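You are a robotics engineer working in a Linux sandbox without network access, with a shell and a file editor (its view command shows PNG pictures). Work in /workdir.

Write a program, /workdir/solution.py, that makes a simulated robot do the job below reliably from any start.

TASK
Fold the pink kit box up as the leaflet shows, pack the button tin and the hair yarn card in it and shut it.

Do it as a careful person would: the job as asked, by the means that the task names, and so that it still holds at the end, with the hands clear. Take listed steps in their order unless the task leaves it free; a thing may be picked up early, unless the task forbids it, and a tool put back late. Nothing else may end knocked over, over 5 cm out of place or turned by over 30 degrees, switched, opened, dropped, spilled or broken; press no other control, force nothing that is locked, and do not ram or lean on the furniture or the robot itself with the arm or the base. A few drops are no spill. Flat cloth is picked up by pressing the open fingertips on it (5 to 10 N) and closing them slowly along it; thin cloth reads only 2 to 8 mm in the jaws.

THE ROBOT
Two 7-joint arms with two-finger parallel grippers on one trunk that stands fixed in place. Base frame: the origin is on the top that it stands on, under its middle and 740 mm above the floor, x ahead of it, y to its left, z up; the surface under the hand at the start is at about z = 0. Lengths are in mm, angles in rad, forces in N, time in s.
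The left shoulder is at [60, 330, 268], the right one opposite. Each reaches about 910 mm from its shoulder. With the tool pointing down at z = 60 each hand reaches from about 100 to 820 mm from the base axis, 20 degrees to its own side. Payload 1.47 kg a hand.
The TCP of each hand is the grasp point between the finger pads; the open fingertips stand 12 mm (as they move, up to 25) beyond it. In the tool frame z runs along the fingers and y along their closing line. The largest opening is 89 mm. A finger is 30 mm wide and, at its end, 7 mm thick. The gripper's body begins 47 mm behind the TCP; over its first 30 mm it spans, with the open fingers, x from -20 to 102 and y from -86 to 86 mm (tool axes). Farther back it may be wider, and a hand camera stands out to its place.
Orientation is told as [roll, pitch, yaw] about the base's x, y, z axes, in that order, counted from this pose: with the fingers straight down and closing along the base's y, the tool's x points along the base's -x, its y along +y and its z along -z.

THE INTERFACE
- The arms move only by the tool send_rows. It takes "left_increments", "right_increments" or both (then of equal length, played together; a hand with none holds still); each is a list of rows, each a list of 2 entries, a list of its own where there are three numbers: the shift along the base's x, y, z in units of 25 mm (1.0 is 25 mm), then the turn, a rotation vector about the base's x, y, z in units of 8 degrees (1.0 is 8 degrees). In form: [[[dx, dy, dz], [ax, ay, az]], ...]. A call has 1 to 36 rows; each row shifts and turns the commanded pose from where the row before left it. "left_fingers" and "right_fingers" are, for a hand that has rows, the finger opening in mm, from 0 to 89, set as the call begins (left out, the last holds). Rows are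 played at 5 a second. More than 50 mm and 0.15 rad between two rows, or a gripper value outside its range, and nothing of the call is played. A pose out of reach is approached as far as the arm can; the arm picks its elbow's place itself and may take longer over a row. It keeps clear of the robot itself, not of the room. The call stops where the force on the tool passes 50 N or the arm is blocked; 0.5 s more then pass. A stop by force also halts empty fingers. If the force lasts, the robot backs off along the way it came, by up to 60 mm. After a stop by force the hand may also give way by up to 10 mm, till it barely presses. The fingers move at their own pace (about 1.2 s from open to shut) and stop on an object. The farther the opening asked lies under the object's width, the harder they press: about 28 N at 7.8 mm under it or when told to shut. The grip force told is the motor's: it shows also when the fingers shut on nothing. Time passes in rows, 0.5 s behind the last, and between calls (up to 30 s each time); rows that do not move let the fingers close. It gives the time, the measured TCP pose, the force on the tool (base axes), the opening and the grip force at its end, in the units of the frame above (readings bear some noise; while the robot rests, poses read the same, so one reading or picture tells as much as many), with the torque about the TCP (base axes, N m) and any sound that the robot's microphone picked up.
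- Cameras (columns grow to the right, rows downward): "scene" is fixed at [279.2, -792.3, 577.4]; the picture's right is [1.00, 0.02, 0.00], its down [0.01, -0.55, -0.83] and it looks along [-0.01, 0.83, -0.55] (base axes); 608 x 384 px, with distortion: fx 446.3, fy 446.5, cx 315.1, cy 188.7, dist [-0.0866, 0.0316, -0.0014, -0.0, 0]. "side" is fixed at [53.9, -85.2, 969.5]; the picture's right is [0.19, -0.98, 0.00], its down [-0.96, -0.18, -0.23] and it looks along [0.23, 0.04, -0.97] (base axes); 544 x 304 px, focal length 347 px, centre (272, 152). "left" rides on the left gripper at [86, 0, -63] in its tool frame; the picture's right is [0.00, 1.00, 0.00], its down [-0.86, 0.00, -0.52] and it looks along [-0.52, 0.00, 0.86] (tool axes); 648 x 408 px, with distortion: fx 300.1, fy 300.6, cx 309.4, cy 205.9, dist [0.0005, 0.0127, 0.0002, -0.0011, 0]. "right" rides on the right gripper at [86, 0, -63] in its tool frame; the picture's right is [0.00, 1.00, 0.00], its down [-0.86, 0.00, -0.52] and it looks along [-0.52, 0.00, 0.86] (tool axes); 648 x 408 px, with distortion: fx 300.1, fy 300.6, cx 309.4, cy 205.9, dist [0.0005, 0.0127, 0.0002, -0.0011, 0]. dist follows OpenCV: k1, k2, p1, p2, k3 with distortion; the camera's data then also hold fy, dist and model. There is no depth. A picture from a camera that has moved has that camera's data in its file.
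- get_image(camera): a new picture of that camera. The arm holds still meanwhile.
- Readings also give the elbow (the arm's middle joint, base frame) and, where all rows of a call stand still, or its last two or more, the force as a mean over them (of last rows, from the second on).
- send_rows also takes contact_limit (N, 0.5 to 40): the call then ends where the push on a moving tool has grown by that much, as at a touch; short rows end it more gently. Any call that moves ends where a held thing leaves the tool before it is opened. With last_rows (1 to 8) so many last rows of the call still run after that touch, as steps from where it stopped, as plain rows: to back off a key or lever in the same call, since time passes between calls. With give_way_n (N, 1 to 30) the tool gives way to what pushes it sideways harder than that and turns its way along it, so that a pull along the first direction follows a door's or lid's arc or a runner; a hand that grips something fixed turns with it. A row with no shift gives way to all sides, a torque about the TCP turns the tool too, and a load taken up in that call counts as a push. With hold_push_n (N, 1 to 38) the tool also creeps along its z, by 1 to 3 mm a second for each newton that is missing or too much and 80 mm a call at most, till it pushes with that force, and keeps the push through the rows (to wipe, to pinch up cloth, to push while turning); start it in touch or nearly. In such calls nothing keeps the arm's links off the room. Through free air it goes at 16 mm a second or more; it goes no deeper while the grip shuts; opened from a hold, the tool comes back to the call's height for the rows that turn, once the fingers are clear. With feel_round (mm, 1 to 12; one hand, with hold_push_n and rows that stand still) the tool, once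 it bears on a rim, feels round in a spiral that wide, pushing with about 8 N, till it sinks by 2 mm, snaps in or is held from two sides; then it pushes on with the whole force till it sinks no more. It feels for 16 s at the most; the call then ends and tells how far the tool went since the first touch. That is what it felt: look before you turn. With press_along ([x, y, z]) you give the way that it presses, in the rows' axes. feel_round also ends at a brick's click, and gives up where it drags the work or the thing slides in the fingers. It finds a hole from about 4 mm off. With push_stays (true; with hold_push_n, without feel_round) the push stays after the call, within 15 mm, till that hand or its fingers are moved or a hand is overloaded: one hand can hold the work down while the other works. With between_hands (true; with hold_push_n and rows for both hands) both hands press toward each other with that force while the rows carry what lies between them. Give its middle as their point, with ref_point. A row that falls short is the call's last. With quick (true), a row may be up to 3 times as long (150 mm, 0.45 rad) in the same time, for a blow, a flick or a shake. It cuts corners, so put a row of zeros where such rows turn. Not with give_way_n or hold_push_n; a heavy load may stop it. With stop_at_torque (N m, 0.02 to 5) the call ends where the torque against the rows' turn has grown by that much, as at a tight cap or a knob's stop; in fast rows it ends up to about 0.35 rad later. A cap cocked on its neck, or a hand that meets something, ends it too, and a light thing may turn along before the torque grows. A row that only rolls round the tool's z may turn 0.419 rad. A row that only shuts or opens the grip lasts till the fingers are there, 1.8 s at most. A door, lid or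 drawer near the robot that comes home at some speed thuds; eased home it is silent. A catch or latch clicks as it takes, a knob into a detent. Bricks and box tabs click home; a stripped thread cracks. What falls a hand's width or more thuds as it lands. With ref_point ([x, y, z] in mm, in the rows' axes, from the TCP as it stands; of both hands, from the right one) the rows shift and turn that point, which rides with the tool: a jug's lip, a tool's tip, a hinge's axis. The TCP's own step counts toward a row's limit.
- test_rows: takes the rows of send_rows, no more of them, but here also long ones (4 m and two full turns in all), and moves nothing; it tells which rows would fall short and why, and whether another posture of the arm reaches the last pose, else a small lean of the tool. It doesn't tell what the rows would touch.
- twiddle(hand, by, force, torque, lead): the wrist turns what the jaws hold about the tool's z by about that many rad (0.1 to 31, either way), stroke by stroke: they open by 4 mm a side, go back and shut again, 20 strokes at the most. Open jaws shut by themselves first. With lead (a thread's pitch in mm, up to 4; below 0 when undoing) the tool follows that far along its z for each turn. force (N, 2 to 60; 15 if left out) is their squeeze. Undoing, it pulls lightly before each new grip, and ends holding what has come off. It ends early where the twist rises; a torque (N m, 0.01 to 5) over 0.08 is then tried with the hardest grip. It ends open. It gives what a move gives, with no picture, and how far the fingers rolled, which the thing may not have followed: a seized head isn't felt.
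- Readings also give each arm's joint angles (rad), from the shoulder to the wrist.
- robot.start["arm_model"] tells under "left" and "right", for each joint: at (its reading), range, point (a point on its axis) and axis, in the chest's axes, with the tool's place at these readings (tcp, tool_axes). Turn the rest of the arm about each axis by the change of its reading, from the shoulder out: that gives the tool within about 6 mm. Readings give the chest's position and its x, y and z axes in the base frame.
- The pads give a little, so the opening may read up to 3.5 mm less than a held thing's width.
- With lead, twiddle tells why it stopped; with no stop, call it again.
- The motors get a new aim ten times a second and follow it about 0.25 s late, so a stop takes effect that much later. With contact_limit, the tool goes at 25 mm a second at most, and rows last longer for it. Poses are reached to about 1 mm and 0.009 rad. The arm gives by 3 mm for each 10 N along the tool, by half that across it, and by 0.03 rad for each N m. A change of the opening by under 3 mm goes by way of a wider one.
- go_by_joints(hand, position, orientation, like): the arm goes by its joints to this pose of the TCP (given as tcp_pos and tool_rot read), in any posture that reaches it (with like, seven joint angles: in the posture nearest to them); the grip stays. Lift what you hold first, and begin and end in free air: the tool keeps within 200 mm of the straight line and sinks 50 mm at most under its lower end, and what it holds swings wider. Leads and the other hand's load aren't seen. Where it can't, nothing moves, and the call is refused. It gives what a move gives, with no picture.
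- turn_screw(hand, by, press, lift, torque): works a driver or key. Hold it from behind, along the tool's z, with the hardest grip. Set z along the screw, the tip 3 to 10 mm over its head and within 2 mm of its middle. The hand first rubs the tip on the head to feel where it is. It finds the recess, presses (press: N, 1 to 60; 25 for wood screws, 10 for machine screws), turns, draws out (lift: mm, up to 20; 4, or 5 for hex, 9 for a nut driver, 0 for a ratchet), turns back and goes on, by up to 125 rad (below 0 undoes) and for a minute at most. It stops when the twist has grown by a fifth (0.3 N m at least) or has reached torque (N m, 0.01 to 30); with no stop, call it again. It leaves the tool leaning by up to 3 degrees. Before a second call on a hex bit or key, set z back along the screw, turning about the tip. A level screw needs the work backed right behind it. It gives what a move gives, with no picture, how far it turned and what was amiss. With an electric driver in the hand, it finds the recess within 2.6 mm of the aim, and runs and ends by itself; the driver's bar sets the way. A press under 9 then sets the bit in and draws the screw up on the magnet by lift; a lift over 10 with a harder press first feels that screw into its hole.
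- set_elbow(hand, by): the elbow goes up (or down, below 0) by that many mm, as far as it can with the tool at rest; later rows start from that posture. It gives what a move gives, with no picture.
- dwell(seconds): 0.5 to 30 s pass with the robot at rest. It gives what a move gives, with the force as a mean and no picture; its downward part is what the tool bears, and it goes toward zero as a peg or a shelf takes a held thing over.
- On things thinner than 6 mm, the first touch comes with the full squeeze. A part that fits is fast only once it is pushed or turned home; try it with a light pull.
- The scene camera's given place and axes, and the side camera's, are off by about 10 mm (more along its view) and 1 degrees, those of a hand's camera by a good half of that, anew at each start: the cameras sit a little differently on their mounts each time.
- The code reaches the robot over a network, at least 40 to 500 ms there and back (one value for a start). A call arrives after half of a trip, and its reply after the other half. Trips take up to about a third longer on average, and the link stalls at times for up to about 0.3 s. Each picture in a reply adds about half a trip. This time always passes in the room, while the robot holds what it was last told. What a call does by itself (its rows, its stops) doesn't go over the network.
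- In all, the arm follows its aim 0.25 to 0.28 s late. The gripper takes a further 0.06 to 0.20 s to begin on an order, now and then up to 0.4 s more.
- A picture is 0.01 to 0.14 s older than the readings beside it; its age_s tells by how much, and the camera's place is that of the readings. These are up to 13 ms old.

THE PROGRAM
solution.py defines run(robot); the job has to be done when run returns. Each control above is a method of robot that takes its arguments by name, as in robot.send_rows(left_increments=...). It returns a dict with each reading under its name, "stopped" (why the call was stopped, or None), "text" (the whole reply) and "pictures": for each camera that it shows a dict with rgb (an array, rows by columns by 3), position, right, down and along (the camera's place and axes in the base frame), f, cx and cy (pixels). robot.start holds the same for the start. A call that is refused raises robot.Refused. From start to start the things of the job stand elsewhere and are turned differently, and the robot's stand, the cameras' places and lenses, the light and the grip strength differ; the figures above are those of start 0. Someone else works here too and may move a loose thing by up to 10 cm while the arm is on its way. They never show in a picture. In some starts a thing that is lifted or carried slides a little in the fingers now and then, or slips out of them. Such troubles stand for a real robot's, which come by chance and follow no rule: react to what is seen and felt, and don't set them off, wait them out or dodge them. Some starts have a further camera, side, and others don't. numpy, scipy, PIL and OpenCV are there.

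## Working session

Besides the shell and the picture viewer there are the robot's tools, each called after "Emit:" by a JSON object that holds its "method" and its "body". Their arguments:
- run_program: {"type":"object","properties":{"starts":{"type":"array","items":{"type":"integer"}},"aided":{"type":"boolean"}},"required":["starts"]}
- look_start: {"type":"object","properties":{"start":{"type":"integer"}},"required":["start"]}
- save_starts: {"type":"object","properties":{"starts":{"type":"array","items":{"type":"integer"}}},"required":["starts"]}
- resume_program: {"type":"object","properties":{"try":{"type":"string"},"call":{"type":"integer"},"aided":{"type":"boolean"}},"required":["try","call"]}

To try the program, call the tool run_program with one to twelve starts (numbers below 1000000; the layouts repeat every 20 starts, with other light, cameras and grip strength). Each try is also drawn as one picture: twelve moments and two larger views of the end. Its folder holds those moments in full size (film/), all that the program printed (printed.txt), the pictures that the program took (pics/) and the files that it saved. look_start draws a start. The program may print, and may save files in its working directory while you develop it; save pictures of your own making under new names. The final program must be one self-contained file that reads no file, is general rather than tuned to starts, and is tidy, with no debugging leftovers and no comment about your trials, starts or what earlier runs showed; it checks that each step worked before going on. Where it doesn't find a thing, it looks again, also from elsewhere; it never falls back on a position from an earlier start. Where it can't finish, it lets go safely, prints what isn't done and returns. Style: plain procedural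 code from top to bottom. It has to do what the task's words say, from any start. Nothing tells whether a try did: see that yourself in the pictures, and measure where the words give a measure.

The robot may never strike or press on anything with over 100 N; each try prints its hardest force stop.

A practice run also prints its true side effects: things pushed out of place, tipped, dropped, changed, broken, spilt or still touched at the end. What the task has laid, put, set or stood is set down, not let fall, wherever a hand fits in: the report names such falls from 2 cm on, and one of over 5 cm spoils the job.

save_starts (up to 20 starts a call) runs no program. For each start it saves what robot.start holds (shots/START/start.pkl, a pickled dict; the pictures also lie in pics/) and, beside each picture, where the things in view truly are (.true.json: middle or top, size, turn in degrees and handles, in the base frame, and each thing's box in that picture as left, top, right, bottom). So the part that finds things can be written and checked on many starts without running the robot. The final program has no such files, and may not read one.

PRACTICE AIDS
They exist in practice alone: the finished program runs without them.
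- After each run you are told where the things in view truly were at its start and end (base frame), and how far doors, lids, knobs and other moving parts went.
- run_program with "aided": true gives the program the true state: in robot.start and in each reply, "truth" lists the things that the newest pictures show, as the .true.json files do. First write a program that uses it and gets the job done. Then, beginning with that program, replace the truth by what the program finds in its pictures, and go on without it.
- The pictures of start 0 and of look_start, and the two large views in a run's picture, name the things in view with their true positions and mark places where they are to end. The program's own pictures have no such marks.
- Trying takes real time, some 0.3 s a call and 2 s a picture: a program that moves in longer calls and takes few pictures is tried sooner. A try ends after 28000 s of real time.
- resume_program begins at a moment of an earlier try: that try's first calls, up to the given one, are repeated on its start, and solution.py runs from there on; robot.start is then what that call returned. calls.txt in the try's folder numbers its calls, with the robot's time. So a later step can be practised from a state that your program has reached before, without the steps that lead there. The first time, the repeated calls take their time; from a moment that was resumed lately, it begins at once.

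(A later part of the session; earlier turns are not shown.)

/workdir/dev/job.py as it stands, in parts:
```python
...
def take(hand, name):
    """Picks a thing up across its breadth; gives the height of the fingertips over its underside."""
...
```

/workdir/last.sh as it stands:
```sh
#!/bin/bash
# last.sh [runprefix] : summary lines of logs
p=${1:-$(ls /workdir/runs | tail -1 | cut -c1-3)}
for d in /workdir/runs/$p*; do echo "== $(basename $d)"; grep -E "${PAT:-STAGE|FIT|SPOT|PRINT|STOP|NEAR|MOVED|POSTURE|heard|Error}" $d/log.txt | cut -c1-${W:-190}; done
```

```bash
cd /workdir; cat dev/dbg.py; ./last.sh 056_start45 | sed -f f.sed; ./last.sh 056_start46 | sed -f f.sed | tail -30
```

```text
# ======================================================== development only
import builtins, pickle, json, time, traceback
_log = open("log.txt", "w")
KNOWN = ("time", "chest", "joint angles", "elbow", "_tcp_pos", "_tool_rot", "_wrist_force", "_moment", "_grip_width", "_finger_force", "allow a turn", "mean force", "truth", "still pressing", "stopped", "picture")
D = {"calls": 0, "T": {}, "angles": {}, "pics": 0, "seen": set()}
NAMES = {"left side": "far side", "right side": "near side", "lid flap": "flap", "left lid wing": "far wing", "right lid wing": "near wing",
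         "left front ear": "far front ear", "right front ear": "near front ear", "left back ear": "far back ear", "right back ear": "near back ear"}


def log(*a):
    builtins.print(*a, file=_log, flush=True)


def print(*a):
    builtins.print(*a); log("PRINT", *a)


def fm(v):
    return " ".join(f"{x:.1f}" for x in v)


def short(n):
    return "".join(w[0] for w in n.split()) if " " in n else n


def true_state(T):
    """Box place and folds from the truth."""
    folds = {NAMES.get(n[13:], n[13:]): t["now"] for n, t in T.items() if "now" in t and n.startswith("pink")}
    b = T.get("pink kit box")
    if not b:
        return None, folds
    box = vec(*b["centre"][:2], b["yaw"] % 360 - 180)
    MID = {"far side": (100.4, 0), "near side": (-100.4, 0), "back wall": (0, -100.4), "lid": (0, -195.3), "flap": (0, -285.6), "front wall": (0, 100.4)}
    A, B = [(0, 0)], [b["centre"][:2]]
    fr = placed(ORIGIN, {**D["angles"], **folds})
    for n, t in T.items():
        k = NAMES.get(n[13:], n[13:])
        if k in MID and n.startswith("pink"):
            A.append((fr[k][0] @ (*MID[k], 1.5) + fr[k][1])[:2]); B.append(t["centre"][:2])
    if len(A) > 2:
        A, B = np.array(A, float), np.array(B, float)
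        a, c = A - A.mean(0), B - B.mean(0)
        yaw = np.degrees(np.arctan2((a[:, 0] * c[:, 1] - a[:, 1] * c[:, 0]).sum(), (a * c).sum()))
        yaw = np.clip(yaw, box[2] - 0.5, box[2] + 0.5)
        box = vec(*(B.mean(0) - rz(yaw)[:2, :2] @ A.mean(0)), yaw)
    return box, folds


class Counted:
    def __init__(self, robot):
        self.robot, self.start, self.Refused = robot, robot.start, robot.Refused

    def __getattr__(self, name):
        def call(**k):
            D["calls"] += 1
            r = getattr(self.robot, name)(**k)
            if "truth" in r:
                T = D["T"] = {t["name"]: t for t in r["truth"]}
                D["box"], f = true_state(T)
                for n, t in T.items():
                    if "pink" not in n and n not in (TIN, YARN, "spool pin") and "centre" in t:
                        was = D.setdefault("others", {}).get(n, (t["centre"], D["calls"]))
                        if np.linalg.norm(np.subtract(was[0], t["centre"])) > 0.9:
                            log(f"  MOVED [{was[1]}..{D['calls']}] {n} {was[0]} -> {t['centre']}")
                        if name == "get_image" or n not in D["others"] or was[0] != t["centre"]:
                            D["others"][n] = (t["centre"], D["calls"])
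                D["new"] = {**D.get("new", {}), **{n: a for n, a in f.items() if abs(a - D["angles"].get(n, 0)) > 0.7}}
                D["angles"].update({n: a for n, a in f.items() if n in D["new"]})
                D["exact"] = {**D.get("exact", {}), **f}
            if name == "get_image":
                v = {a: (b.tolist() if hasattr(b, "tolist") else b) for a, b in r["pictures"][k["camera"]].items() if a != "rgb"}
                v.update(hand=k["camera"], stack=[f.name for f in traceback.extract_stack()[-7:-1] if not f.name.startswith("_")], mount={h: m.tolist() for h, m in S["mount"].items()}, sbox=S["box"].tolist(), sfolds=S["folds"],
                         tbox=None if D.get("box") is None else D["box"].tolist(), tfolds=D.get("exact", {}), things={n: [*D["T"][n]["centre"], D["T"][n]["yaw"]] for n in (TIN, YARN) if n in D["T"]})
                cv2.imwrite(f"v{D['calls']:04d}.png", r["pictures"][k["camera"]]["rgb"][:, :, ::-1]); json.dump(v, open(f"v{D['calls']:04d}.json", "w"))
            else:
                S["last"] = r
                say([h for h in HANDS if h + "_increments" in k or k.get("hand") == h], name)
            return r
        return call


def changes():
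    out = " ".join(f"{short(n)}={a}" for n, a in D.get("new", {}).items()); D["new"] = {}
    return out


def say(hands, name):
    r = S["last"]
    st = [f.name for f in traceback.extract_stack() if not f.name.startswith(("_", "<")) and f.name not in ("call", "say", "move", "go", "run", "attempt")]
    out = f"[{D['calls']}] {'/'.join(st[-2:])}"
    for h in hands:
        out += f" | {h[0]} {fm(tip(h))} F {fm(force(h))}" + (f" w{width(h)} g{r[h + '_finger_force']}" if width(h) > 0.5 else "")
        q = r[h + "_joint angles"]
        if st[-1] in ("go_home", "hover"):
            out += f" j {fm(q[:3])}"
        if np.hypot(q[1], q[5]) < 0.45 or q[3] > 2.9 or r[h + "_elbow"][2] < 430:
            out += f" POSTURE {fm(q)} z{r[h + '_elbow'][2]:.0f}"
    extra = [l for l in r["text"].splitlines() if not any(k in l.split(":")[0] for k in KNOWN)]
    extra = [e for e in extra if e not in D.setdefault("seen", set())]
    D["seen"] |= {e for e in extra if "so far" in e}
    log(out, "STOP " + r["stopped"][:90] if r["stopped"] else "", [e[:160] for e in extra] or "", changes())


def spheres(pose, w):
    t = tip_length(w)
    L = []
    for s in (-1, 1):
        for x in (-7, 7):
            L += [(x, s * (w / 2 + 1), t - 8, 8), (x, s * (w / 2 + 3), t - 22, 9), (x, s * (w / 2 + 12), -20, 10)]
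        L += [(0, s * (w * 0.35 + 28), -38, 13), (0, s * (w * 0.2 + 36), -52, 14), (0, s * 28, -68, 22), (0, s * 16, -95, 30), (-40, s * 8, -95, 22), (-40, s * 8, -115, 22)]
    L += [(0, 0, -68, 22), (0, 0, -125, 40), (0, 0, -160, 42), (0, 0, -200, 45), (0, 0, -245, 50), (88, 0, -68, 21), (65, 0, -92, 10), (45, 0, -112, 10)]
    L = np.array(L, float)
    return pose[:3] + L[:, :3] @ axes(pose).T, L[:, 3], L[:, :3]



def watch(hand, poses, opening):
    worst = {}
    o = HANDS[hand == "left"]
    b, rb, pb = spheres(measured(o), width(o))
    lf = D.setdefault("leaflets", {})
    lf.update({n: t["centre"][:2] for n, t in D["T"].items() if n == "kit box leaflet"})
    for i, pose in enumerate(poses):
        def note(k, d, part):
            j = np.unravel_index(d.argmin(), d.shape)
            if d[j] < worst.get(k, (6,))[0]:
                worst[k] = (round(d[j]), f"{i}/{len(poses)}", [np.round(p[q]).astype(int).tolist() for p, q in zip(part, j)])
        c, r, p = spheres(pose, max(width(hand), opening or 0))
        note("hands", np.linalg.norm(c[:, None] - b[None], axis=2) - r[:, None] - rb[None], (p, pb))
        note("mast", np.hypot(c[:, 0], c[:, 1]) - r - np.where(c[:, 2] - r < 125, 68, 30), (p,))
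        note("bases", np.hypot(c[:, 0] - 60, abs(c[:, 1]) - 330) - r - 62 + 1e3 * (c[:, 2] > 380), (p,))
        note("table", c[:, 2] - r - 15 + 1e3 * (p[:, 2] > -30), (p,))
        for name, at_ in lf.items():
            q = (c - vec(*at_, 0)) @ rz(-9)
            d = (-97 - q[:, 0]) * 0.89 + q[:, 2] * 0.455 - r
            e = c - vec(*at_, 0) - (-222, -320, 0)
            note("beadleaf", np.linalg.norm(np.maximum(np.stack([-e[:, 0], e[:, 1] - (265 - e[:, 2]).clip(0) * 0.5, e[:, 2] - 265], 1), 0), axis=1) - r - 10, (p,))
            note("leaflet", np.maximum(np.maximum(d, abs(q[:, 1]) - 210 - r), q[:, 2] - 265 - r), (p,))
    if worst:
        log("  NEAR", hand, worst)


_move0 = move


def move(hand, path, **k):
    P = [S["aim"][hand]] + (path if isinstance(path, list) else [path])
    watch(hand, [q for a, b in zip(P, P[1:]) for q in np.linspace(a, b, 2 + int(np.linalg.norm(b - a) / 12))], k.get("opening"))
    return _move0(hand, path, **k)


_fit0 = fit


def fit(views, box, folds, loose=(), **k):
    r = _fit0(views, box, folds, loose, **k)
    if len(views) > 1 or k.get("spans") != (3,):
        t = D.get("box")
        err = "" if t is None else "err " + fm([*((r["box"] - t) * (1, 1, 0) @ rz(t[2]))[:2], r["box"][2] - t[2]])
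        log(f"  FIT [{D['calls']}] {traceback.extract_stack()[-2].name} {views[0]['hand'][0]} {fm(r['box'])} {err} ag {r['agree']:.2f} n{r['points']} d{r['doubt']:.2f}",
            *[f"{short(n)} {r['folds'][n]:.1f}({D.get('exact', {}).get(n)})" for n in loose], "|", changes())
    return r


_spot0 = spot


def spot(name, view, near):
    r = _spot0(name, view, near)
    t = D["T"].get(name)
    log(f"  SPOT [{D['calls']}] {name}", None if r is None else fm(r), t and (t["centre"], t["yaw"], t["tilt"]))
    return r


_ear0 = ear_angle


def ear_angle(view, name):
    r = _ear0(view, name)
    log(f"  FIT ear {name} {r} ({D.get('exact', {}).get(name)})")
    return r


_begin0 = begin
RESUME = None
STOP_AFTER = 99


def begin(robot):
    _begin0(Counted(robot))
    if RESUME:
        k, calls, state, dd = pickle.loads(RESUME)
        S.update(state); D.update(dd); D["calls"] = calls; D["skip"] = k
        S.setdefault("locked", k > 4)
        if k > 1:
            inspect()


def _staged(k, step):
    def _run():
        if k < D.get("skip", 0) or k > STOP_AFTER:
            return
        log(f"STAGE {k} {step.__name__} at call {D['calls']} t={S['last']['time']} real {time.time() - D.setdefault('t0', time.time()):.0f} clock {time.strftime('%H:%M:%S')}")
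        open(f"stage{k}.pkl", "wb").write(pickle.dumps((k, D["calls"], {n: S[n] for n in ("box", "folds", "things", "mount", "locked")}, {n: D[n] for n in ("angles", "exact", "leaflets") if n in D})))
        try:
            step()
        except (Setback, Stuck):
            raise
        except Exception:
            log(traceback.format_exc()); raise
    return _run


STEPS = tuple((w, _staged(k, s)) for k, (w, s) in enumerate(STEPS))
== 056_start45
STAGE 0 calibrate at call 0 t=0.0 real -0 clock 06:10:53
  FIT [28] calibrate l 209.3 -77.0 14.3 err 1.5 0.7 0.3 ag 0.89 n1753 d0.10 | 
STAGE 1 clear_table at call 28 t=52.6 real 66 clock 06:11:59
  SPOT [31] button tin 365.0 157.0 0.0 ([364.0, 157.0, 10.0], 30.0, 0)
  SPOT [33] hair yarn card 446.8 -17.1 68.2 ([446.0, -17.0, 10.0], -112.0, 0)
  SPOT [40] hair yarn card 448.1 -14.8 67.6 ([446.0, -17.0, 10.0], -112.0, 0)
  SPOT [42] hair yarn card 448.2 -14.1 68.2 ([446.0, -17.0, 10.0], -112.0, 0)
[47] put_aside/set_down | l 292.6 135.5 4.9 F 0.1 0.8 0.7 w40.1 g22.2 STOP  8 (left hand): CONTACT c  
  SPOT [51] hair yarn card 457.0 127.0 180.0 ([455.0, 126.0, 10.0], -180.0, 0)
  SPOT [53] button tin 364.0 157.0 0.0 ([364.0, 157.0, 10.0], 30.0, 0)
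  FIT [55] inspect l 210.2 -79.0 14.4 err 1.7 -1.3 0.2 ag 0.82 n223 d0.17 | 
STAGE 2 fold_sides at call 55 t=101.0 real 129 clock 06:13:02
  SPOT [55] button tin 365.0 155.0 0.0 ([364.0, 157.0, 10.0], 30.0, 0)
  SPOT [55] hair yarn card None ([455.0, 126.0, 10.0], -180.0, 0)
[60] hold/bear_down | l -55.4 1.5 3.8 F -0.4 -0.2 0.4 STOP  4 (left hand): CONTACT c  
  FIT [67] confirm r 208.2 -78.1 14.6 err 0.1 0.9 0.2 ag 1.00 n209 d0.14 | 
  FIT [108] inspect l 208.7 -81.4 14.3 err 2.7 -0.1 -0.2 ag 0.93 n230 d0.15 fs 89.4(87.9) | 
  SPOT [108] button tin 365.0 155.0 0.0 ([364.0, 157.0, 10.0], 30.0, 0)
  SPOT [108] hair yarn card None ([455.0, 126.0, 10.0], -180.0, 0)
  FIT [112] confirm r 207.6 -81.2 14.6 err 1.7 0.5 0.1 ag 0.97 n114 d0.40 | 
  FIT [121] inspect l 297.4 -102.9 -0.1 err 2.3 -0.6 -0.1 ag 0.96 n258 d0.16 | 
[126] hold/bear_down | r 39.2 0.2 6.6 F 0.9 -0.3 2.6 STOP  4 (right hand): CONTACT   
  FIT [131] confirm l 298.1 -100.6 0.1 err 0.9 1.4 -0.1 ag 0.96 n185 d0.21 | 
  FIT [171] inspect l 301.7 -102.7 0.4 err 2.2 -0.1 -0.3 ag 0.88 n260 d0.18 ns 89.3(88.8) | 
  FIT [171] inspect l 301.7 -102.7 0.4 err 2.2 -0.1 -0.3 ag 0.88 n260 d0.18 ns 89.3(88.8) | 
STAGE 3 fold_ears at call 171 t=315.8 real 434 clock 06:18:07
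  SPOT [171] button tin 365.0 156.0 0.0 ([364.0, 157.0, 10.0], 30.0, 0)
  SPOT [171] hair yarn card 457.0 125.0 180.0 ([455.0, 126.0, 10.0], -180.0, 0)
[176] hold/bear_down | r 2.0 -54.2 7.8 F -0.6 0.5 1.8 STOP  3 (right hand): CONTACT   
  FIT [180] confirm l 303.0 -101.9 0.7 err 1.9 0.7 0.1 ag 0.76 n95 d0.18 | 
[191] bend_front_ears/bend_ear | l -113.7 106.6 10.7 F 0.1 0.3 0.2    nfe=-25.1
  FIT [204] inspect l 303.0 -102.9 0.9 err 1.0 -0.1 0.2 ag 0.92 n233 d0.17 fs 81.4(81.4) ns 83.6(81.5) | 
  FIT [204] inspect l 303.0 -102.9 0.9 err 1.0 -0.1 0.2 ag 0.92 n233 d0.17 fs 81.4(81.4) ns 83.6(81.5) | 
[206] hold/lower | l 0.8 134.7 10.6 F -0.5 -0.1 0.0    
[207] hold/bear_down | l 0.5 134.3 3.5 F -0.4 0.2 0.1  STOP  4 (left hand): CONTACT
[208] bear_down/nudge | l 0.4 134.2 3.0 F -5.1 1.8 14.5    
[209] press/nudge | l 0.4 134.2 2.8 F -7.1 3.6 20.7    
[210] hold/bear_down | l 0.5 134.2 2.7 F -9.8 6.2 29.5    iw=0.8
  FIT [212] confirm r 302.3 -103.0 1.1 err 0.1 -0.0 0.3 ag 1.00 n118 d0.21 | 
[215] bend_back_ears/bend_ear | r 67.8 -111.7 16.2 F 0.6 -0.0 0.2    fbe=37.1 fs=89.5
[217] bend_back_ears/bend_ear | r 30.4 -62.6 14.6 F -0.2 -1.0 -0.0    fbe=125.2 fs=89.9
[218] bend_back_ears/bend_ear | r 32.6 -39.9 14.5 F -0.3 -0.0 0.1    fbe=146.6 fs=85.7
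[219] bend_back_ears/bend_ear | r 44.8 -33.6 13.9 F -0.5 -0.5 -0.0    fbe=161.8 fs=82.4
[225] bend_ear/hover | r -137.0 -97.9 60.7 F -0.6 -0.0 0.4 j 0.5 -0.6 0.1    
[226] bend_ear/lower | r -136.0 -98.8 12.7 F 0.3 0.2 0.4    
[227] bend_back_ears/bend_ear | r -106.4 -108.6 14.5 F -0.6 0.1 0.5    nbe=0.9 ns=90.2
[228] bend_back_ears/bend_ear | r -77.2 -110.7 20.7 F -0.5 -0.9 0.3    nbe=37.1 ns=92.0
[230] bend_back_ears/bend_ear | r -30.7 -61.9 13.1 F -0.1 -0.4 0.4    nbe=123.1 ns=91.3
[231] bend_back_ears/bend_ear | r -32.7 -40.0 15.8 F 0.5 -0.0 0.0    nbe=142.6 ns=86.6
[232] bend_back_ears/bend_ear | r -44.9 -33.3 14.3 F 0.1 -0.1 -0.1    nbe=158.3 ns=84.9
[234] square_side/hover | r -114.1 -21.0 63.0 F -0.6 0.2 -0.1 j 0.7 -0.6 0.4    
[235] square_side/lower | r -112.1 -19.3 26.8 F -0.1 0.7 0.9    
[236] bend_back_ears/square_side | r -92.4 -20.4 29.0 F -3.3 0.6 0.4    ns=92.0
[237] bend_back_ears/square_side | r -109.4 -19.0 74.2 F -0.3 0.0 0.5    ns=89.8
[238] fold_ears/rise | r -109.3 -19.3 91.5 F -0.0 -1.2 0.7    
  FIT [242] inspect l 306.6 -103.3 0.9 err 1.7 0.2 -0.2 ag 1.00 n295 d0.18 fs 90.1(88.6) ns 90.4(89.8) | 
  FIT [242] inspect l 305.6 -103.6 1.2 err 0.7 -0.0 0.1 ag 0.96 n278 d0.17 fs 93.0(88.6) ns 91.8(89.8) | 
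  FIT ear far front ear 84.0 (83.9)
  FIT ear near front ear 84.0 (83.7)
  FIT ear far back ear 86.0 (85.1)
  FIT ear near back ear 83.0 (82.9)
STAGE 4 lock_front_wall at call 242 t=468.4 real 652 clock 06:21:45
  SPOT [242] button tin 365.0 156.0 0.0 ([364.0, 157.0, 10.0], 30.0, 0)
  SPOT [242] hair yarn card 457.0 125.0 180.0 ([455.0, 126.0, 10.0], -180.0, 0)
[246] hold/bear_down | r -1.2 -14.7 6.8 F 0.5 0.2 1.0 STOP  3 (right hand): CONTACT   
  FIT [252] confirm l 308.4 -101.5 1.5 err 1.5 1.6 0.4 ag 0.98 n106 d0.29 | 
[254] raise_front_wall/lower | l 15.5 194.8 5.7 F -0.1 0.4 0.8    
[255] press/nudge | l 15.0 195.7 5.7 F 0.3 -0.1 0.1    
[256] press/nudge | l 15.2 195.3 4.5 F 0.1 -0.3 0.1    
< truncated lines 287-302 >
...1 23.2  ['heard: click, click'] wt=81.5 iw=99.0 ns=88.8
  FIT [319] inspect l 307.5 -101.1 1.7 err 1.5 -0.4 -0.0 ag 0.97 n231 d0.25 fw 88.6(89.4) | 
STAGE 5 fold_wings_and_flap at call 319 t=609.1 real 851 clock 06:25:04
  SPOT [319] button tin 375.0 205.0 0.0 ([373.0, 208.0, 10.0], 25.0, 0)
  SPOT [321] button tin 374.0 208.0 0.0 ([373.0, 208.0, 10.0], 25.0, 0)
  FIT [323] inspect l 307.6 -101.3 1.7 err 1.5 -0.6 -0.0 ag 0.97 n238 d0.11 | 
  SPOT [323] hair yarn card 457.0 125.0 180.0 ([455.0, 126.0, 10.0], -180.0, 0)
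  FIT [326] confirm l 305.9 -100.0 1.9 err -0.1 0.7 0.2 ag 0.98 n95 d0.17 | 
  FIT [335] inspect l 267.0 19.5 -0.0 err 1.4 -0.7 0.2 ag 0.92 n245 d0.11 | 
[336] hold/hover | l -37.2 -209.2 71.2 F -0.0 -0.7 0.0 j 1.1 0.2 0.1    
[337] hold/lower | l -39.6 -208.2 12.4 F -0.4 0.2 0.0    
[338] hold/bear_down | l -38.9 -208.4 6.8 F 0.1 -0.1 0.6  STOP  4 (left hand): the force on the tool changed by as much as was asked
  FIT [346] confirm r 266.3 17.5 -0.1 err 0.7 0.3 0.1 ag 0.91 n99 d0.40 | 
[348] bend_over/lower | r 133.4 -209.2 6.3 F -0.5 -0.4 0.3    
[349] press/nudge | r 133.5 -209.0 6.5 F -0.1 -0.5 0.0    
[350] press/nudge | r 134.3 -209.9 5.5 F 0.0 0.1 0.4    
[351] press/nudge | r 135.6 -210.1 4.7 F -0.1 -0.1 -0.3    
[352] press/nudge | r 135.5 -210.1 2.8 F -0.1 -0.0 0.1    
[353] press/nudge | r 134.9 -209.5 1.6 F 0.2 0.2 0.2    
[354] press/nudge | r 134.9 -209.4 0.6 F -0.5 -0.0 -0.0    
[355] press/nudge | r 135.1 -209.4 0.1 F -0.8 0.0 2.3    
[356] press/nudge | r 135.1 -209.4 0.1 F -1.6 -0.4 5.9    
[357] lift_edge/nudge | r 133.1 -209.3 0.2 F 1.0 -0.6 2.7    
[358] lift_edge/nudge | r 130.2 -209.8 0.0 F 1.3 0.6 3.0    
[359] lift_edge/nudge | r 127.1 -209.8 0.1 F 1.5 -0.3 2.7    
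[360] lift_edge/nudge | r 125.3 -210.0 0.0 F 1.5 0.1 2.9    
[361] lift_edge/nudge | r 125.2 -209.9 0.3 F 7.6 -0.4 0.0    
[362] lift_edge/nudge | r 124.5 -210.1 0.6 F 10.7 -2.1 0.1    
[363] lift_edge/nudge | r 124.5 -210.0 0.5 F 11.3 -2.3 0.7    
[364] lift_edge/nudge | r 124.3 -209.7 0.4 F 12.6 -2.8 1.9    
[365] lift_edge/nudge | r 123.0 -209.5 4.4 F 11.4 -2.1 -1.5    fw=6.4
[366] lift_edge/nudge | r 123.5 -208.5 9.8 F 11.7 -1.8 -2.3    fw=14.1
[367] lift_edge/nudge | r 121.4 -208.2 16.2 F 11.6 -0.9 -0.4    fw=22.7
[372] bend_over/lower | r 131.5 -206.9 6.0 F 0.0 -0.2 -0.2    
[383] fold_upright/rise | l -38.5 -203.7 73.1 F -0.1 0.8 0.0    
  FIT [385] inspect l 261.7 15.8 0.6 err 1.8 -1.3 -0.1 ag 0.95 n245 d0.13 fw 85.9(86.4) | 
  SPOT [385] button tin None ([373.0, 208.0, 10.0], 25.0, 0)
  SPOT [385] hair yarn card 457.0 125.0 180.0 ([455.0, 126.0, 10.0], -180.0, 0)
[386] hold/hover | l -39.7 -206.2 72.6 F -0.5 -0.3 0.0 j 1.3 0.2 0.0    
[387] hold/lower | l -39.2 -209.4 10.5 F 0.7 -0.1 0.1    
[388] hold/bear_down | l -38.5 -209.4 6.6 F -0.7 0.3 2.2  STOP  3 (left hand): the force on the tool changed by as much as was asked
  FIT [397] confirm r 262.3 15.2 0.9 err 1.3 0.5 0.1 ag 0.93 n67 d0.56 | 
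[399] bend_over/lower | r 129.9 -207.3 8.3 F -0.1 -0.4 0.5    
[410] fold_upright/rise | l -37.7 -208.7 72.0 F -0.7 -0.1 1.0    
  FIT [412] inspect l 262.2 13.8 0.7 err 1.3 -1.2 0.0 ag 0.96 n262 d0.13 fw 92.9(92.3) | 
  SPOT [412] button tin None ([373.0, 208.0, 10.0], 25.0, 0)
  SPOT [412] hair yarn card 457.0 125.0 180.0 ([455.0, 126.0, 10.0], -180.0, 0)
  FIT [415] confirm l 261.1 15.1 0.8 err 0.1 -0.0 0.2 ag 1.00 n88 d0.19 | 
  FIT [424] inspect l 290.8 12.9 -0.1 err 1.8 -0.9 -0.1 ag 0.84 n240 d0.12 | 
[428] hold/bear_down | r 40.3 -208.6 6.5 F 0.5 -0.1 2.2 STOP  3 (right hand): CONTACT   
  FIT [435] confirm l 291.5 12.9 -0.4 err 2.1 -0.9 -0.5 ag 0.94 n159 d0.18 | 
  FIT [477] inspect l 298.1 14.2 -0.9 err 1.2 -0.9 0.1 ag 0.94 n254 d0.13 nw 87.8(87.5) | 
  FIT [477] inspect l 298.1 14.3 -0.9 err 1.2 -0.9 0.1 ag 0.94 n254 d0.13 nw 87.8(87.5) | 
  SPOT [477] button tin None ([373.0, 208.0, 10.0], 25.0, 0)
  SPOT [477] hair yarn card 457.0 124.0 180.0 ([455.0, 126.0, 10.0], -180.0, 0)
[481] hold/bear_down | r 37.5 -210.8 6.7 F 0.1 -0.7 0.1 STOP  3 (right hand): CONTACT   
  FIT [486] confirm l 299.6 13.8 -0.9 err 2.8 -1.4 -0.1 ag 0.85 n136 d0.18 | 
  FIT [502] inspect l 298.8 13.9 -0.8 err 1.7 -1.1 -0.1 ag 0.93 n239 d0.14 nw 91.6(91.5) | 
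  SPOT [502] button tin None ([373.0, 208.0, 10.0], 25.0, 0)
  SPOT [502] hair yarn card 457.0 124.0 180.0 ([455.0, 126.0, 10.0], -180.0, 0)
  FIT [505] confirm l 297.7 15.2 -0.7 err 0.6 0.1 -0.1 ag 0.98 n79 d0.15 | 
  FIT [514] inspect l 238.9 -6.3 30.1 err 1.1 -1.3 0.1 ag 0.96 n260 d0.12 | 
[517] hold/bear_down | l 0.7 -164.3 7.8 F 0.8 -0.9 2.5 STOP  4 (left hand): CONTACT c  
  FIT [524] confirm r 238.3 -8.8 30.5 err -1.2 0.1 0.4 ag 0.98 n120 d0.41 | 
  NEAR right {'beadleaf': (4, '9/10', [[88, 0, -68]])}
  NEAR right {'beadleaf': (-8, '2/3', [[88, 0, -68]])}
[526] bend_over/lower | r 2.2 -325.1 4.6 F 0.3 0.5 -0.1    
  NEAR right {'beadleaf': (-8, '1/2', [[88, 0, -68]])}
[527] press/nudge | r 1.6 -325.2 3.6 F -0.1 0.1 0.2    
  NEAR right {'beadleaf': (-9, '1/2', [[88, 0, -68]])}
[528] press/nudge | r 1.7 -325.4 2.8 F -0.1 0.0 -0.1    
  NEAR right {'beadleaf': (-10, '1/2', [[88, 0, -68]])}
[529] press/nudge | r 1.8 -325.3 1.9 F 0.3 -0.3 -0.2    
  NEAR right {'beadleaf': (-10, '1/2', [[88, 0, -68]])}
[530] press/nudge | r 1.6 -325.0 1.1 F 0.0 -0.3 -0.3    
  NEAR right {'beadleaf': (-11, '1/2', [[88, 0, -68]])}
[531] press/nudge | r 1.8 -325.0 0.1 F -0.7 0.7 2.5    
  NEAR right {'beadleaf': (-11, '1/2', [[88, 0, -68]])}
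[532] press/nudge | r 1.8 -325.0 0.1 F -1.7 -1.0 4.6    
  NEAR right {'beadleaf': (-11, '0/2', [[88, 0, -68]])}
[533] lift_edge/nudge | r 2.3 -322.8 0.1 F -1.0 -2.2 4.4    
  NEAR right {'beadleaf': (-9, '0/2', [[88, 0, -68]])}
[534] lift_edge/nudge | r 2.3 -321.2 -0.1 F -0.9 -2.6 1.5    
  NEAR right {'beadleaf': (-7, '0/2', [[88, 0, -68]])}
[535] lift_edge/nudge | r 2.3 -321.2 0.0 F -2.2 -8.4 3.1    
  NEAR right {'beadleaf': (-5, '0/2', [[88, 0, -68]])}
[536] lift_edge/nudge | r 2.3 -321.2 0.0 F -2.1 -10.8 2.2    
  NEAR right {'beadleaf': (-3, '0/2', [[88, 0, -68]])}
[537] lift_edge/nudge | r 2.2 -321.1 0.1 F -2.6 -14.9 1.2    
  NEAR right {'beadleaf': (-2, '0/2', [[88, 0, -68]])}
[538] lift_edge/nudge | r 1.9 -321.7 4.1 F -0.0 -12.6 -0.4    flap=6.3
  NEAR right {'beadleaf': (1, '0/2', [[88, 0, -68]])}
[539] lift_edge/nudge | r 1.9 -320.6 10.9 F 0.1 -12.6 -0.4    flap=16.2
  NEAR right {'beadleaf': (4, '0/2', [[88, 0, -68]])}
[540] lift_edge/nudge | r 1.9 -318.2 17.3 F -0.2 -10.7 1.3    flap=26.3
  NEAR right {'beadleaf': (0, '3/4', [[88, 0, -68]])}
  NEAR right {'beadleaf': (-6, '2/3', [[88, 0, -68]])}
[545] bend_over/lower | r 1.1 -324.8 6.9 F -0.0 0.7 -0.3    
  NEAR right {'beadleaf': (-4, '0/11', [[88, 0, -68]])}
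  FIT [557] inspect l 241.8 -7.8 29.9 err 1.8 -1.0 -0.2 ag 0.99 n200 d0.19 flap 75.5(74.6) | 
STAGE 6 raise_back_wall at call 557 t=1030.7 real 1426 clock 06:34:39
  SPOT [557] button tin None ([373.0, 208.0, 10.0], 25.0, 0)
  SPOT [557] hair yarn card 457.0 126.0 180.0 ([455.0, 126.0, 10.0], -180.0, 0)
  FIT [561] confirm l 240.6 -9.5 28.9 err -0.0 -2.0 -1.2 ag 0.93 n164 d0.23 | 
[564] hold_front/bear_down | l 32.8 80.6 51.9 F 0.2 0.4 0.9 STOP  4 (left hand): CONTACT c  
  FIT [571] confirm r 239.2 -8.3 30.1 err -1.3 0.9 0.2 ag 0.94 n110 d0.20 | 
  FIT [588] inspect l 244.3 -11.0 29.2 err 1.4 -1.9 -0.0 ag 0.94 n216 d0.16 bw 35.2(33.0) | 
STAGE 7 pack_both at call 588 t=1115.0 real 1528 clock 06:36:21
  SPOT [588] button tin 374.0 207.0 0.0 ([373.0, 208.0, 10.0], 25.0, 0)
  SPOT [588] hair yarn card 457.0 126.0 180.0 ([455.0, 126.0, 10.0], -180.0, 0)
  FIT [591] confirm l 242.4 -10.2 29.2 err 0.2 -0.3 -0.1 ag 0.96 n74 d0.23 | 
  FIT [600] inspect l 336.2 -36.5 10.3 err 1.8 -1.1 0.2 ag 0.96 n193 d0.19 | 
  FIT [604] confirm l 335.8 -38.4 9.9 err 1.0 -2.9 -0.1 ag 0.95 n101 d0.27 | 
[607] hold_front/bear_down | l 3.4 78.0 50.8 F -0.3 0.2 1.6 STOP  4 (left hand): CONTACT c  
  FIT [616] inspect l 338.5 -38.2 10.0 err 1.2 -0.9 -0.0 ag 0.90 n154 d0.17 | 
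  SPOT [618] hair yarn card 456.0 126.0 180.0 ([455.0, 126.0, 10.0], -180.0, 0)
  SPOT [620] hair yarn card 457.0 127.0 180.0 ([455.0, 126.0, 10.0], -180.0, 0)
  SPOT [622] hair yarn card 458.0 126.0 180.0 ([455.0, 126.0, 10.0], -180.0, 0)
[627] pack/set_down | l 21.5 -2.7 9.2 F -0.2 0.1 0.5 w39.9 g21.9 STOP  16 (left hand): CONTACT   
  FIT [632] inspect l 338.6 -38.3 10.0 err 1.3 -1.1 -0.0 ag 0.91 n158 d0.17 | 
  SPOT [634] hair yarn card 362.9 -40.3 100.6 ([361.0, -40.0, 13.0], -80.0, 0)
  SPOT [636] button tin 374.0 208.0 0.0 ([373.0, 208.0, 10.0], 25.0, 0)
  SPOT [638] button tin 373.0 209.0 0.0 ([373.0, 208.0, 10.0], 25.0, 0)
  SPOT [640] button tin 373.0 209.0 0.0 ([373.0, 208.0, 10.0], 25.0, 0)
[642] take/lower | l 75.5 238.0 16.0 F -0.0 -0.1 2.5 w74.8 g1.3  STOP  7 (left hand): the force on the tool changed by as much as wa
PRINT Setback: the left hand was stopped:  7 (left hand): CONTACT commanded pose now lies on the row's line, as far along as 
  FIT [645] inspect l 338.9 -38.1 10.0 err 1.6 -0.9 -0.0 ag 0.92 n161 d0.17 | 
  SPOT [647] button tin 374.0 208.0 0.0 ([373.0, 208.0, 10.0], 25.0, 0)
  SPOT [649] button tin 374.0 208.0 0.0 ([373.0, 208.0, 10.0], 25.0, 0)
  SPOT [651] button tin 374.0 209.0 0.0 ([373.0, 208.0, 10.0], 25.0, 0)
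  MOVED [651..653] thumb nut [370.0, 255.0, 8.0] -> [371.0, 255.0, 8.0]
[653] take/lower | l 77.0 236.2 15.6 F -0.6 -1.0 2.2 w75.6 g0.2  STOP  7 (left hand): the force on the tool changed by as much as wa
PRINT Setback: the left hand was stopped:  7 (left hand): CONTACT commanded pose now lies on the row's line, as far along as 
  MOVED [653..654] thumb nut [371.0, 255.0, 8.0] -> [370.0, 255.0, 8.0]
  FIT [656] inspect l 338.5 -38.3 10.0 err 1.2 -1.1 -0.0 ag 0.89 n154 d0.17 | 
  SPOT [658] button tin 374.0 207.0 0.0 ([373.0, 208.0, 10.0], 25.0, 0)
  SPOT [660] button tin 373.0 208.0 0.0 ([373.0, 208.0, 10.0], 25.0, 0)
  SPOT [662] button tin 374.0 209.0 0.0 ([373.0, 208.0, 10.0], 25.0, 0)
  MOVED [662..664] thumb nut [370.0, 255.0, 8.0] -> [371.0, 257.0, 8.0]
[664] take/lower | l 78.9 236.0 15.6 F -0.2 0.0 1.4 w74.6 g0.1  STOP  7 (left hand): the force on the tool changed by as much as was 
PRINT Setback: the left hand was stopped:  7 (left hand): CONTACT commanded pose now lies on the row's line, as far along as 
  MOVED [664..665] thumb nut [371.0, 257.0, 8.0] -> [370.0, 257.0, 8.0]
  FIT [667] inspect l 338.7 -38.2 10.0 err 1.4 -1.0 -0.0 ag 0.94 n160 d0.17 | 
  SPOT [669] button tin 374.0 208.0 0.0 ([373.0, 208.0, 10.0], 25.0, 0)
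  SPOT [671] button tin 373.0 209.0 0.0 ([373.0, 208.0, 10.0], 25.0, 0)
  SPOT [673] button tin 373.0 209.0 0.0 ([373.0, 208.0, 10.0], 25.0, 0)
  MOVED [673..675] thumb nut [370.0, 257.0, 8.0] -> [371.0, 257.0, 8.0]
[675] take/lower | l 80.0 237.3 16.0 F -0.4 -0.4 2.6 w75.2 g0.9  STOP  7 (left hand): the force on the tool changed by as much as was
PRINT Setback: the left hand was stopped:  7 (left hand): CONTACT commanded pose now lies on the row's line, as far along as 
  FIT [678] inspect l 338.8 -38.5 10.0 err 1.4 -1.3 -0.0 ag 0.90 n158 d0.17 | 
  SPOT [680] button tin 374.0 208.0 0.0 ([373.0, 208.0, 10.0], 25.0, 0)
  SPOT [682] button tin 374.0 209.0 0.0 ([373.0, 208.0, 10.0], 25.0, 0)
  SPOT [684] button tin 373.0 209.0 0.0 ([373.0, 208.0, 10.0], 25.0, 0)
  MOVED [684..686] thumb nut [371.0, 257.0, 8.0] -> [372.0, 261.0, 8.0]
[686] take/lower | l 76.8 238.4 15.6 F -0.8 -0.9 1.7 w75.3 g0.1  STOP  7 (left hand): the force on the tool changed by as much as was
PRINT Setback: the left hand was stopped:  7 (left hand): CONTACT commanded pose now lies on the row's line, as far along as 
  MOVED [686..687] thumb nut [372.0, 261.0, 8.0] -> [372.0, 262.0, 8.0]
  FIT [689] inspect l 338.7 -38.4 10.0 err 1.3 -1.2 -0.0 ag 0.90 n160 d0.17 | 
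  SPOT [691] button tin 374.0 208.0 0.0 ([373.0, 208.0, 10.0], 25.0, 0)
  SPOT [693] button tin 373.0 208.0 0.0 ([373.0, 208.0, 10.0], 25.0, 0)
  SPOT [695] button tin 374.0 209.0 0.0 ([373.0, 208.0, 10.0], 25.0, 0)
  MOVED [695..697] thumb nut [372.0, 262.0, 8.0] -> [375.0, 258.0, 11.0]
[697] take/lower | l 80.5 236.4 10.6 F -0.6 -0.4 2.1 w75.2 g0.0    
  MOVED [697..698] thumb nut [375.0, 258.0, 11.0] -> [375.0, 267.0, 8.0]
[698] take/grip | l 80.9 236.6 4.8 F -0.3 -0.2 2.2 w48.2 g21.9    
[700] pack/set_down | l -34.0 -3.3 7.5 F 1.3 -0.9 -0.5 w48.2 g22.5 STOP  16 (left hand): CONTACT   
  FIT [704] inspect l 338.6 -38.4 10.0 err 1.2 -1.1 0.0 ag 0.92 n165 d0.17 | 
PRINT Stopped: the button tin is not in the box. Not done: pack the tin and the yarn card, shut the lid.
  SPOT [564] hair yarn card 504.0 169.0 180.0 ([503.0, 167.0, 10.0], -180.0, 0)
  SPOT [566] hair yarn card 504.0 169.0 180.0 ([503.0, 167.0, 10.0], -180.0, 0)
  SPOT [568] hair yarn card 504.0 169.0 180.0 ([503.0, 167.0, 10.0], -180.0, 0)
[573] pack/set_down | l 21.6 -2.7 5.8 F -0.6 0.9 0.4 w40.0 g28.0 STOP  15 (left hand): CONTACT   
  FIT [578] inspect l 337.6 -36.1 10.4 err -0.5 0.7 0.4 ag 0.86 n155 d0.18 | 
  SPOT [580] hair yarn card 360.2 -36.5 100.6 ([359.0, -37.0, 13.0], -80.0, 0)
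  SPOT [582] button tin 592.0 178.0 0.0 ([591.0, 178.0, 10.0], -99.0, 0)
  SPOT [584] button tin 591.0 179.0 0.0 ([591.0, 178.0, 10.0], -99.0, 0)
  SPOT [586] button tin 591.0 179.0 0.0 ([591.0, 178.0, 10.0], -99.0, 0)
  MOVED [586..588] thread stand leaflet [683.0, 453.0, 133.0] -> [684.0, 454.0, 133.0]
[588] take/lower | l 287.7 166.8 11.6 F -0.5 -1.1 0.4 w74.6 g0.1 STOP  7 (left hand): CONTACT c  
PRINT Setback: the left hand was stopped:  7 (left hand): CONTACT commanded pose now lies on the row's line, as far along as 
  FIT [591] inspect l 338.0 -36.1 10.4 err -0.1 0.7 0.3 ag 0.82 n163 d0.16 | 
  SPOT [593] button tin 590.0 178.0 0.0 ([591.0, 178.0, 10.0], -99.0, 0)
  SPOT [595] button tin 591.0 179.0 0.0 ([591.0, 178.0, 10.0], -99.0, 0)
  SPOT [597] button tin 591.0 179.0 0.0 ([591.0, 178.0, 10.0], -99.0, 0)
  MOVED [597..599] thread stand leaflet [684.0, 454.0, 133.0] -> [684.0, 455.0, 133.0]
  MOVED [599..600] thread stand leaflet [684.0, 455.0, 133.0] -> [685.0, 455.0, 133.0]
[602] pack/set_down | l -34.2 -3.1 6.1 F -0.7 0.8 1.8 w47.6 g27.5 STOP  17 (left hand): CONTACT   
  FIT [606] inspect l 337.8 -36.1 10.4 err -0.3 0.7 0.3 ag 0.83 n165 d0.16 | 
  SPOT [608] button tin 303.0 -45.0 0.0 ([304.0, -45.0, 13.0], -89.0, 0)
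  SPOT [610] hair yarn card 359.8 -36.9 99.5 ([359.0, -37.0, 13.0], -80.0, 0)
STAGE 8 shut_lid at call 610 t=1271.7 real 1673 clock 06:38:20
  SPOT [610] button tin 303.0 -45.0 0.0 ([304.0, -45.0, 13.0], -89.0, 0)
  SPOT [610] hair yarn card 359.3 -35.7 101.3 ([359.0, -37.0, 13.0], -80.0, 0)
  FIT [614] confirm l 338.0 -37.3 10.0 err -0.3 -0.6 0.0 ag 0.91 n181 d0.17 | 
[617] hold_front/bear_down | l 43.5 88.7 47.2 F 0.2 -0.2 2.2 STOP  4 (left hand): CONTACT c  
[643] push_lid_down/ease | r -22.6 60.4 77.3 F 0.5 -0.0 0.8 w33.9 g0.1    flap=92.0 lid=83.8
  FIT [656] inspect l 341.3 -35.5 9.1 err 1.5 1.0 0.2 ag 0.98 n162 d0.29 bw 86.4(87.4) lid 93.0(93.6) | 
PRINT The box is folded, packed and shut.
```

```bash
cd /workdir; python3 - <<'E'
import cv2,numpy as np
a=[cv2.imread(f'runs/056_start{s}/v{c:04d}.png') for s,c in ((45,636),(45,640),(46,582),(46,586))]
cv2.imwrite('v/take.png',np.vstack([np.hstack(a[:2]),np.hstack(a[2:])]))
E
grep -n "SPOT\|set_down\|take/" runs/056_start46/log.txt | head -40 | cut -c1-170; cat runs/056_start46/printed.txt | tail -5; ls runs/056_start46 | grep -v "^v0" 
```

```text
22:  SPOT [29] button tin 434.0 8.0 0.0 ([434.0, 7.0, 10.0], -99.0, 0)
24:  SPOT [31] hair yarn card 352.0 -187.0 90.0 ([344.0, -187.0, 10.0], -75.0, 0)
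28:[37] take/hover | l 227.4 -101.0 126.3 F 0.2 -0.4 0.2 w65.5 g0.1 j 0.7 0.5 0.4   
29:  SPOT [38] hair yarn card 343.6 -184.6 104.0 ([344.0, -187.0, 10.0], -75.0, 0)
30:[39] take/hover | l 214.1 -104.7 74.0 F 0.2 0.1 -0.3 w65.5 g0.1 j 0.8 0.6 0.4   
31:  SPOT [40] hair yarn card 343.1 -184.2 104.0 ([344.0, -187.0, 10.0], -75.0, 0)
32:[41] take/hover | l 214.2 -107.8 37.9 F 0.3 -0.1 -0.9 w65.5 g0.0 j 0.8 0.6 0.3   
33:[42] take/lower | l 215.6 -107.1 8.1 F 0.0 0.3 -0.4 w65.5 g0.0   
34:[43] take/grip | l 215.9 -107.1 4.3 F -0.1 0.1 0.1 w40.0 g27.3   
35:[44] put_aside/set_down | l 94.1 261.2 30.1 F 0.1 0.2 -0.1 w40.0 g27.2   
36:[45] put_aside/set_down | l 96.5 261.2 4.4 F 0.8 -0.3 -0.3 w40.0 g27.5 STOP stopped in row 9 (left hand): the force on the tool changed by as much as was asked; the c 
37:[46] set_down/grip | l 95.2 261.2 6.4 F 0.3 -0.0 0.0 w54.1 g0.0   
40:  SPOT [49] hair yarn card 503.0 168.0 180.0 ([503.0, 167.0, 10.0], -180.0, 0)
42:  SPOT [51] button tin 433.0 8.0 0.0 ([434.0, 7.0, 10.0], -99.0, 0)
45:[56] take/hover | l 150.6 96.7 126.1 F -0.0 0.6 -0.2 w75.0 g0.1 j 0.2 0.2 0.5   
46:  SPOT [57] button tin 432.0 8.0 0.0 ([434.0, 7.0, 10.0], -99.0, 0)
47:[58] take/hover | l 149.0 94.4 77.5 F 0.3 -0.1 -0.4 w75.0 g0.0 j 0.2 0.3 0.5   
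48:  SPOT [59] button tin 432.0 7.0 0.0 ([434.0, 7.0, 10.0], -99.0, 0)
49:[60] take/hover | l 151.8 94.2 43.4 F 0.7 0.2 -0.4 w75.0 g0.1 j 0.2 0.4 0.5   
50:[61] take/lower | l 151.7 93.3 10.6 F 0.1 0.4 -0.5 w75.0 g0.1   
51:[62] take/grip | l 151.6 92.9 4.7 F -0.2 -0.1 0.2 w47.6 g27.6   
52:[63] put_aside/set_down | l 150.7 325.9 30.4 F 0.1 0.2 -0.5 w47.6 g27.6   
53:[64] put_aside/set_down | l 151.0 326.5 4.4 F 0.6 0.3 -0.4 w47.6 g27.3 STOP stopped in row 8 (left hand): the force on the tool changed by as much as was asked; the c 
54:[65] set_down/grip | l 150.9 327.5 7.0 F 0.3 -0.0 0.2 w61.1 g0.1   
57:  SPOT [68] button tin 591.0 179.0 0.0 ([591.0, 178.0, 10.0], -99.0, 0)
61:  SPOT [70] button tin None ([591.0, 178.0, 10.0], -99.0, 0)
62:  SPOT [70] hair yarn card None ([503.0, 167.0, 10.0], -180.0, 0)
109:  SPOT [116] button tin None ([591.0, 178.0, 10.0], -99.0, 0)
110:  SPOT [116] hair yarn card None ([503.0, 167.0, 10.0], -180.0, 0)
175:  SPOT [178] button tin None ([591.0, 178.0, 10.0], -99.0, 0)
176:  SPOT [178] hair yarn card 504.0 168.0 180.0 ([503.0, 167.0, 10.0], -180.0, 0)
256:  SPOT [250] button tin None ([591.0, 178.0, 10.0], -99.0, 0)
257:  SPOT [250] hair yarn card 504.0 168.0 180.0 ([503.0, 167.0, 10.0], -180.0, 0)
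335:  SPOT [326] button tin None ([591.0, 178.0, 10.0], -99.0, 0)
336:  SPOT [326] hair yarn card 504.0 168.0 180.0 ([503.0, 167.0, 10.0], -180.0, 0)
395:  SPOT [384] button tin None ([591.0, 178.0, 10.0], -99.0, 0)
396:  SPOT [384] hair yarn card None ([503.0, 167.0, 10.0], -180.0, 0)
461:  SPOT [448] button tin None ([591.0, 178.0, 10.0], -99.0, 0)
462:  SPOT [448] hair yarn card 499.0 167.0 180.0 ([503.0, 167.0, 10.0], -180.0, 0)
537:  SPOT [503] button tin None ([591.0, 178.0, 10.0], -99.0, 0)
Setback: the left hand was stopped: stopped in row 7 (left hand): the force on the tool changed by as much as was asked; the commanded pose now lies on the row's line, as far along as the tool got
The box is folded, packed and shut.
calls.txt
film
film.png
log.txt
pics
printed.txt
solution.py
stage0.pkl
stage1.pkl
stage2.pkl
stage3.pkl
stage4.pkl
stage5.pkl
stage6.pkl
stage7.pkl
stage8.pkl
```

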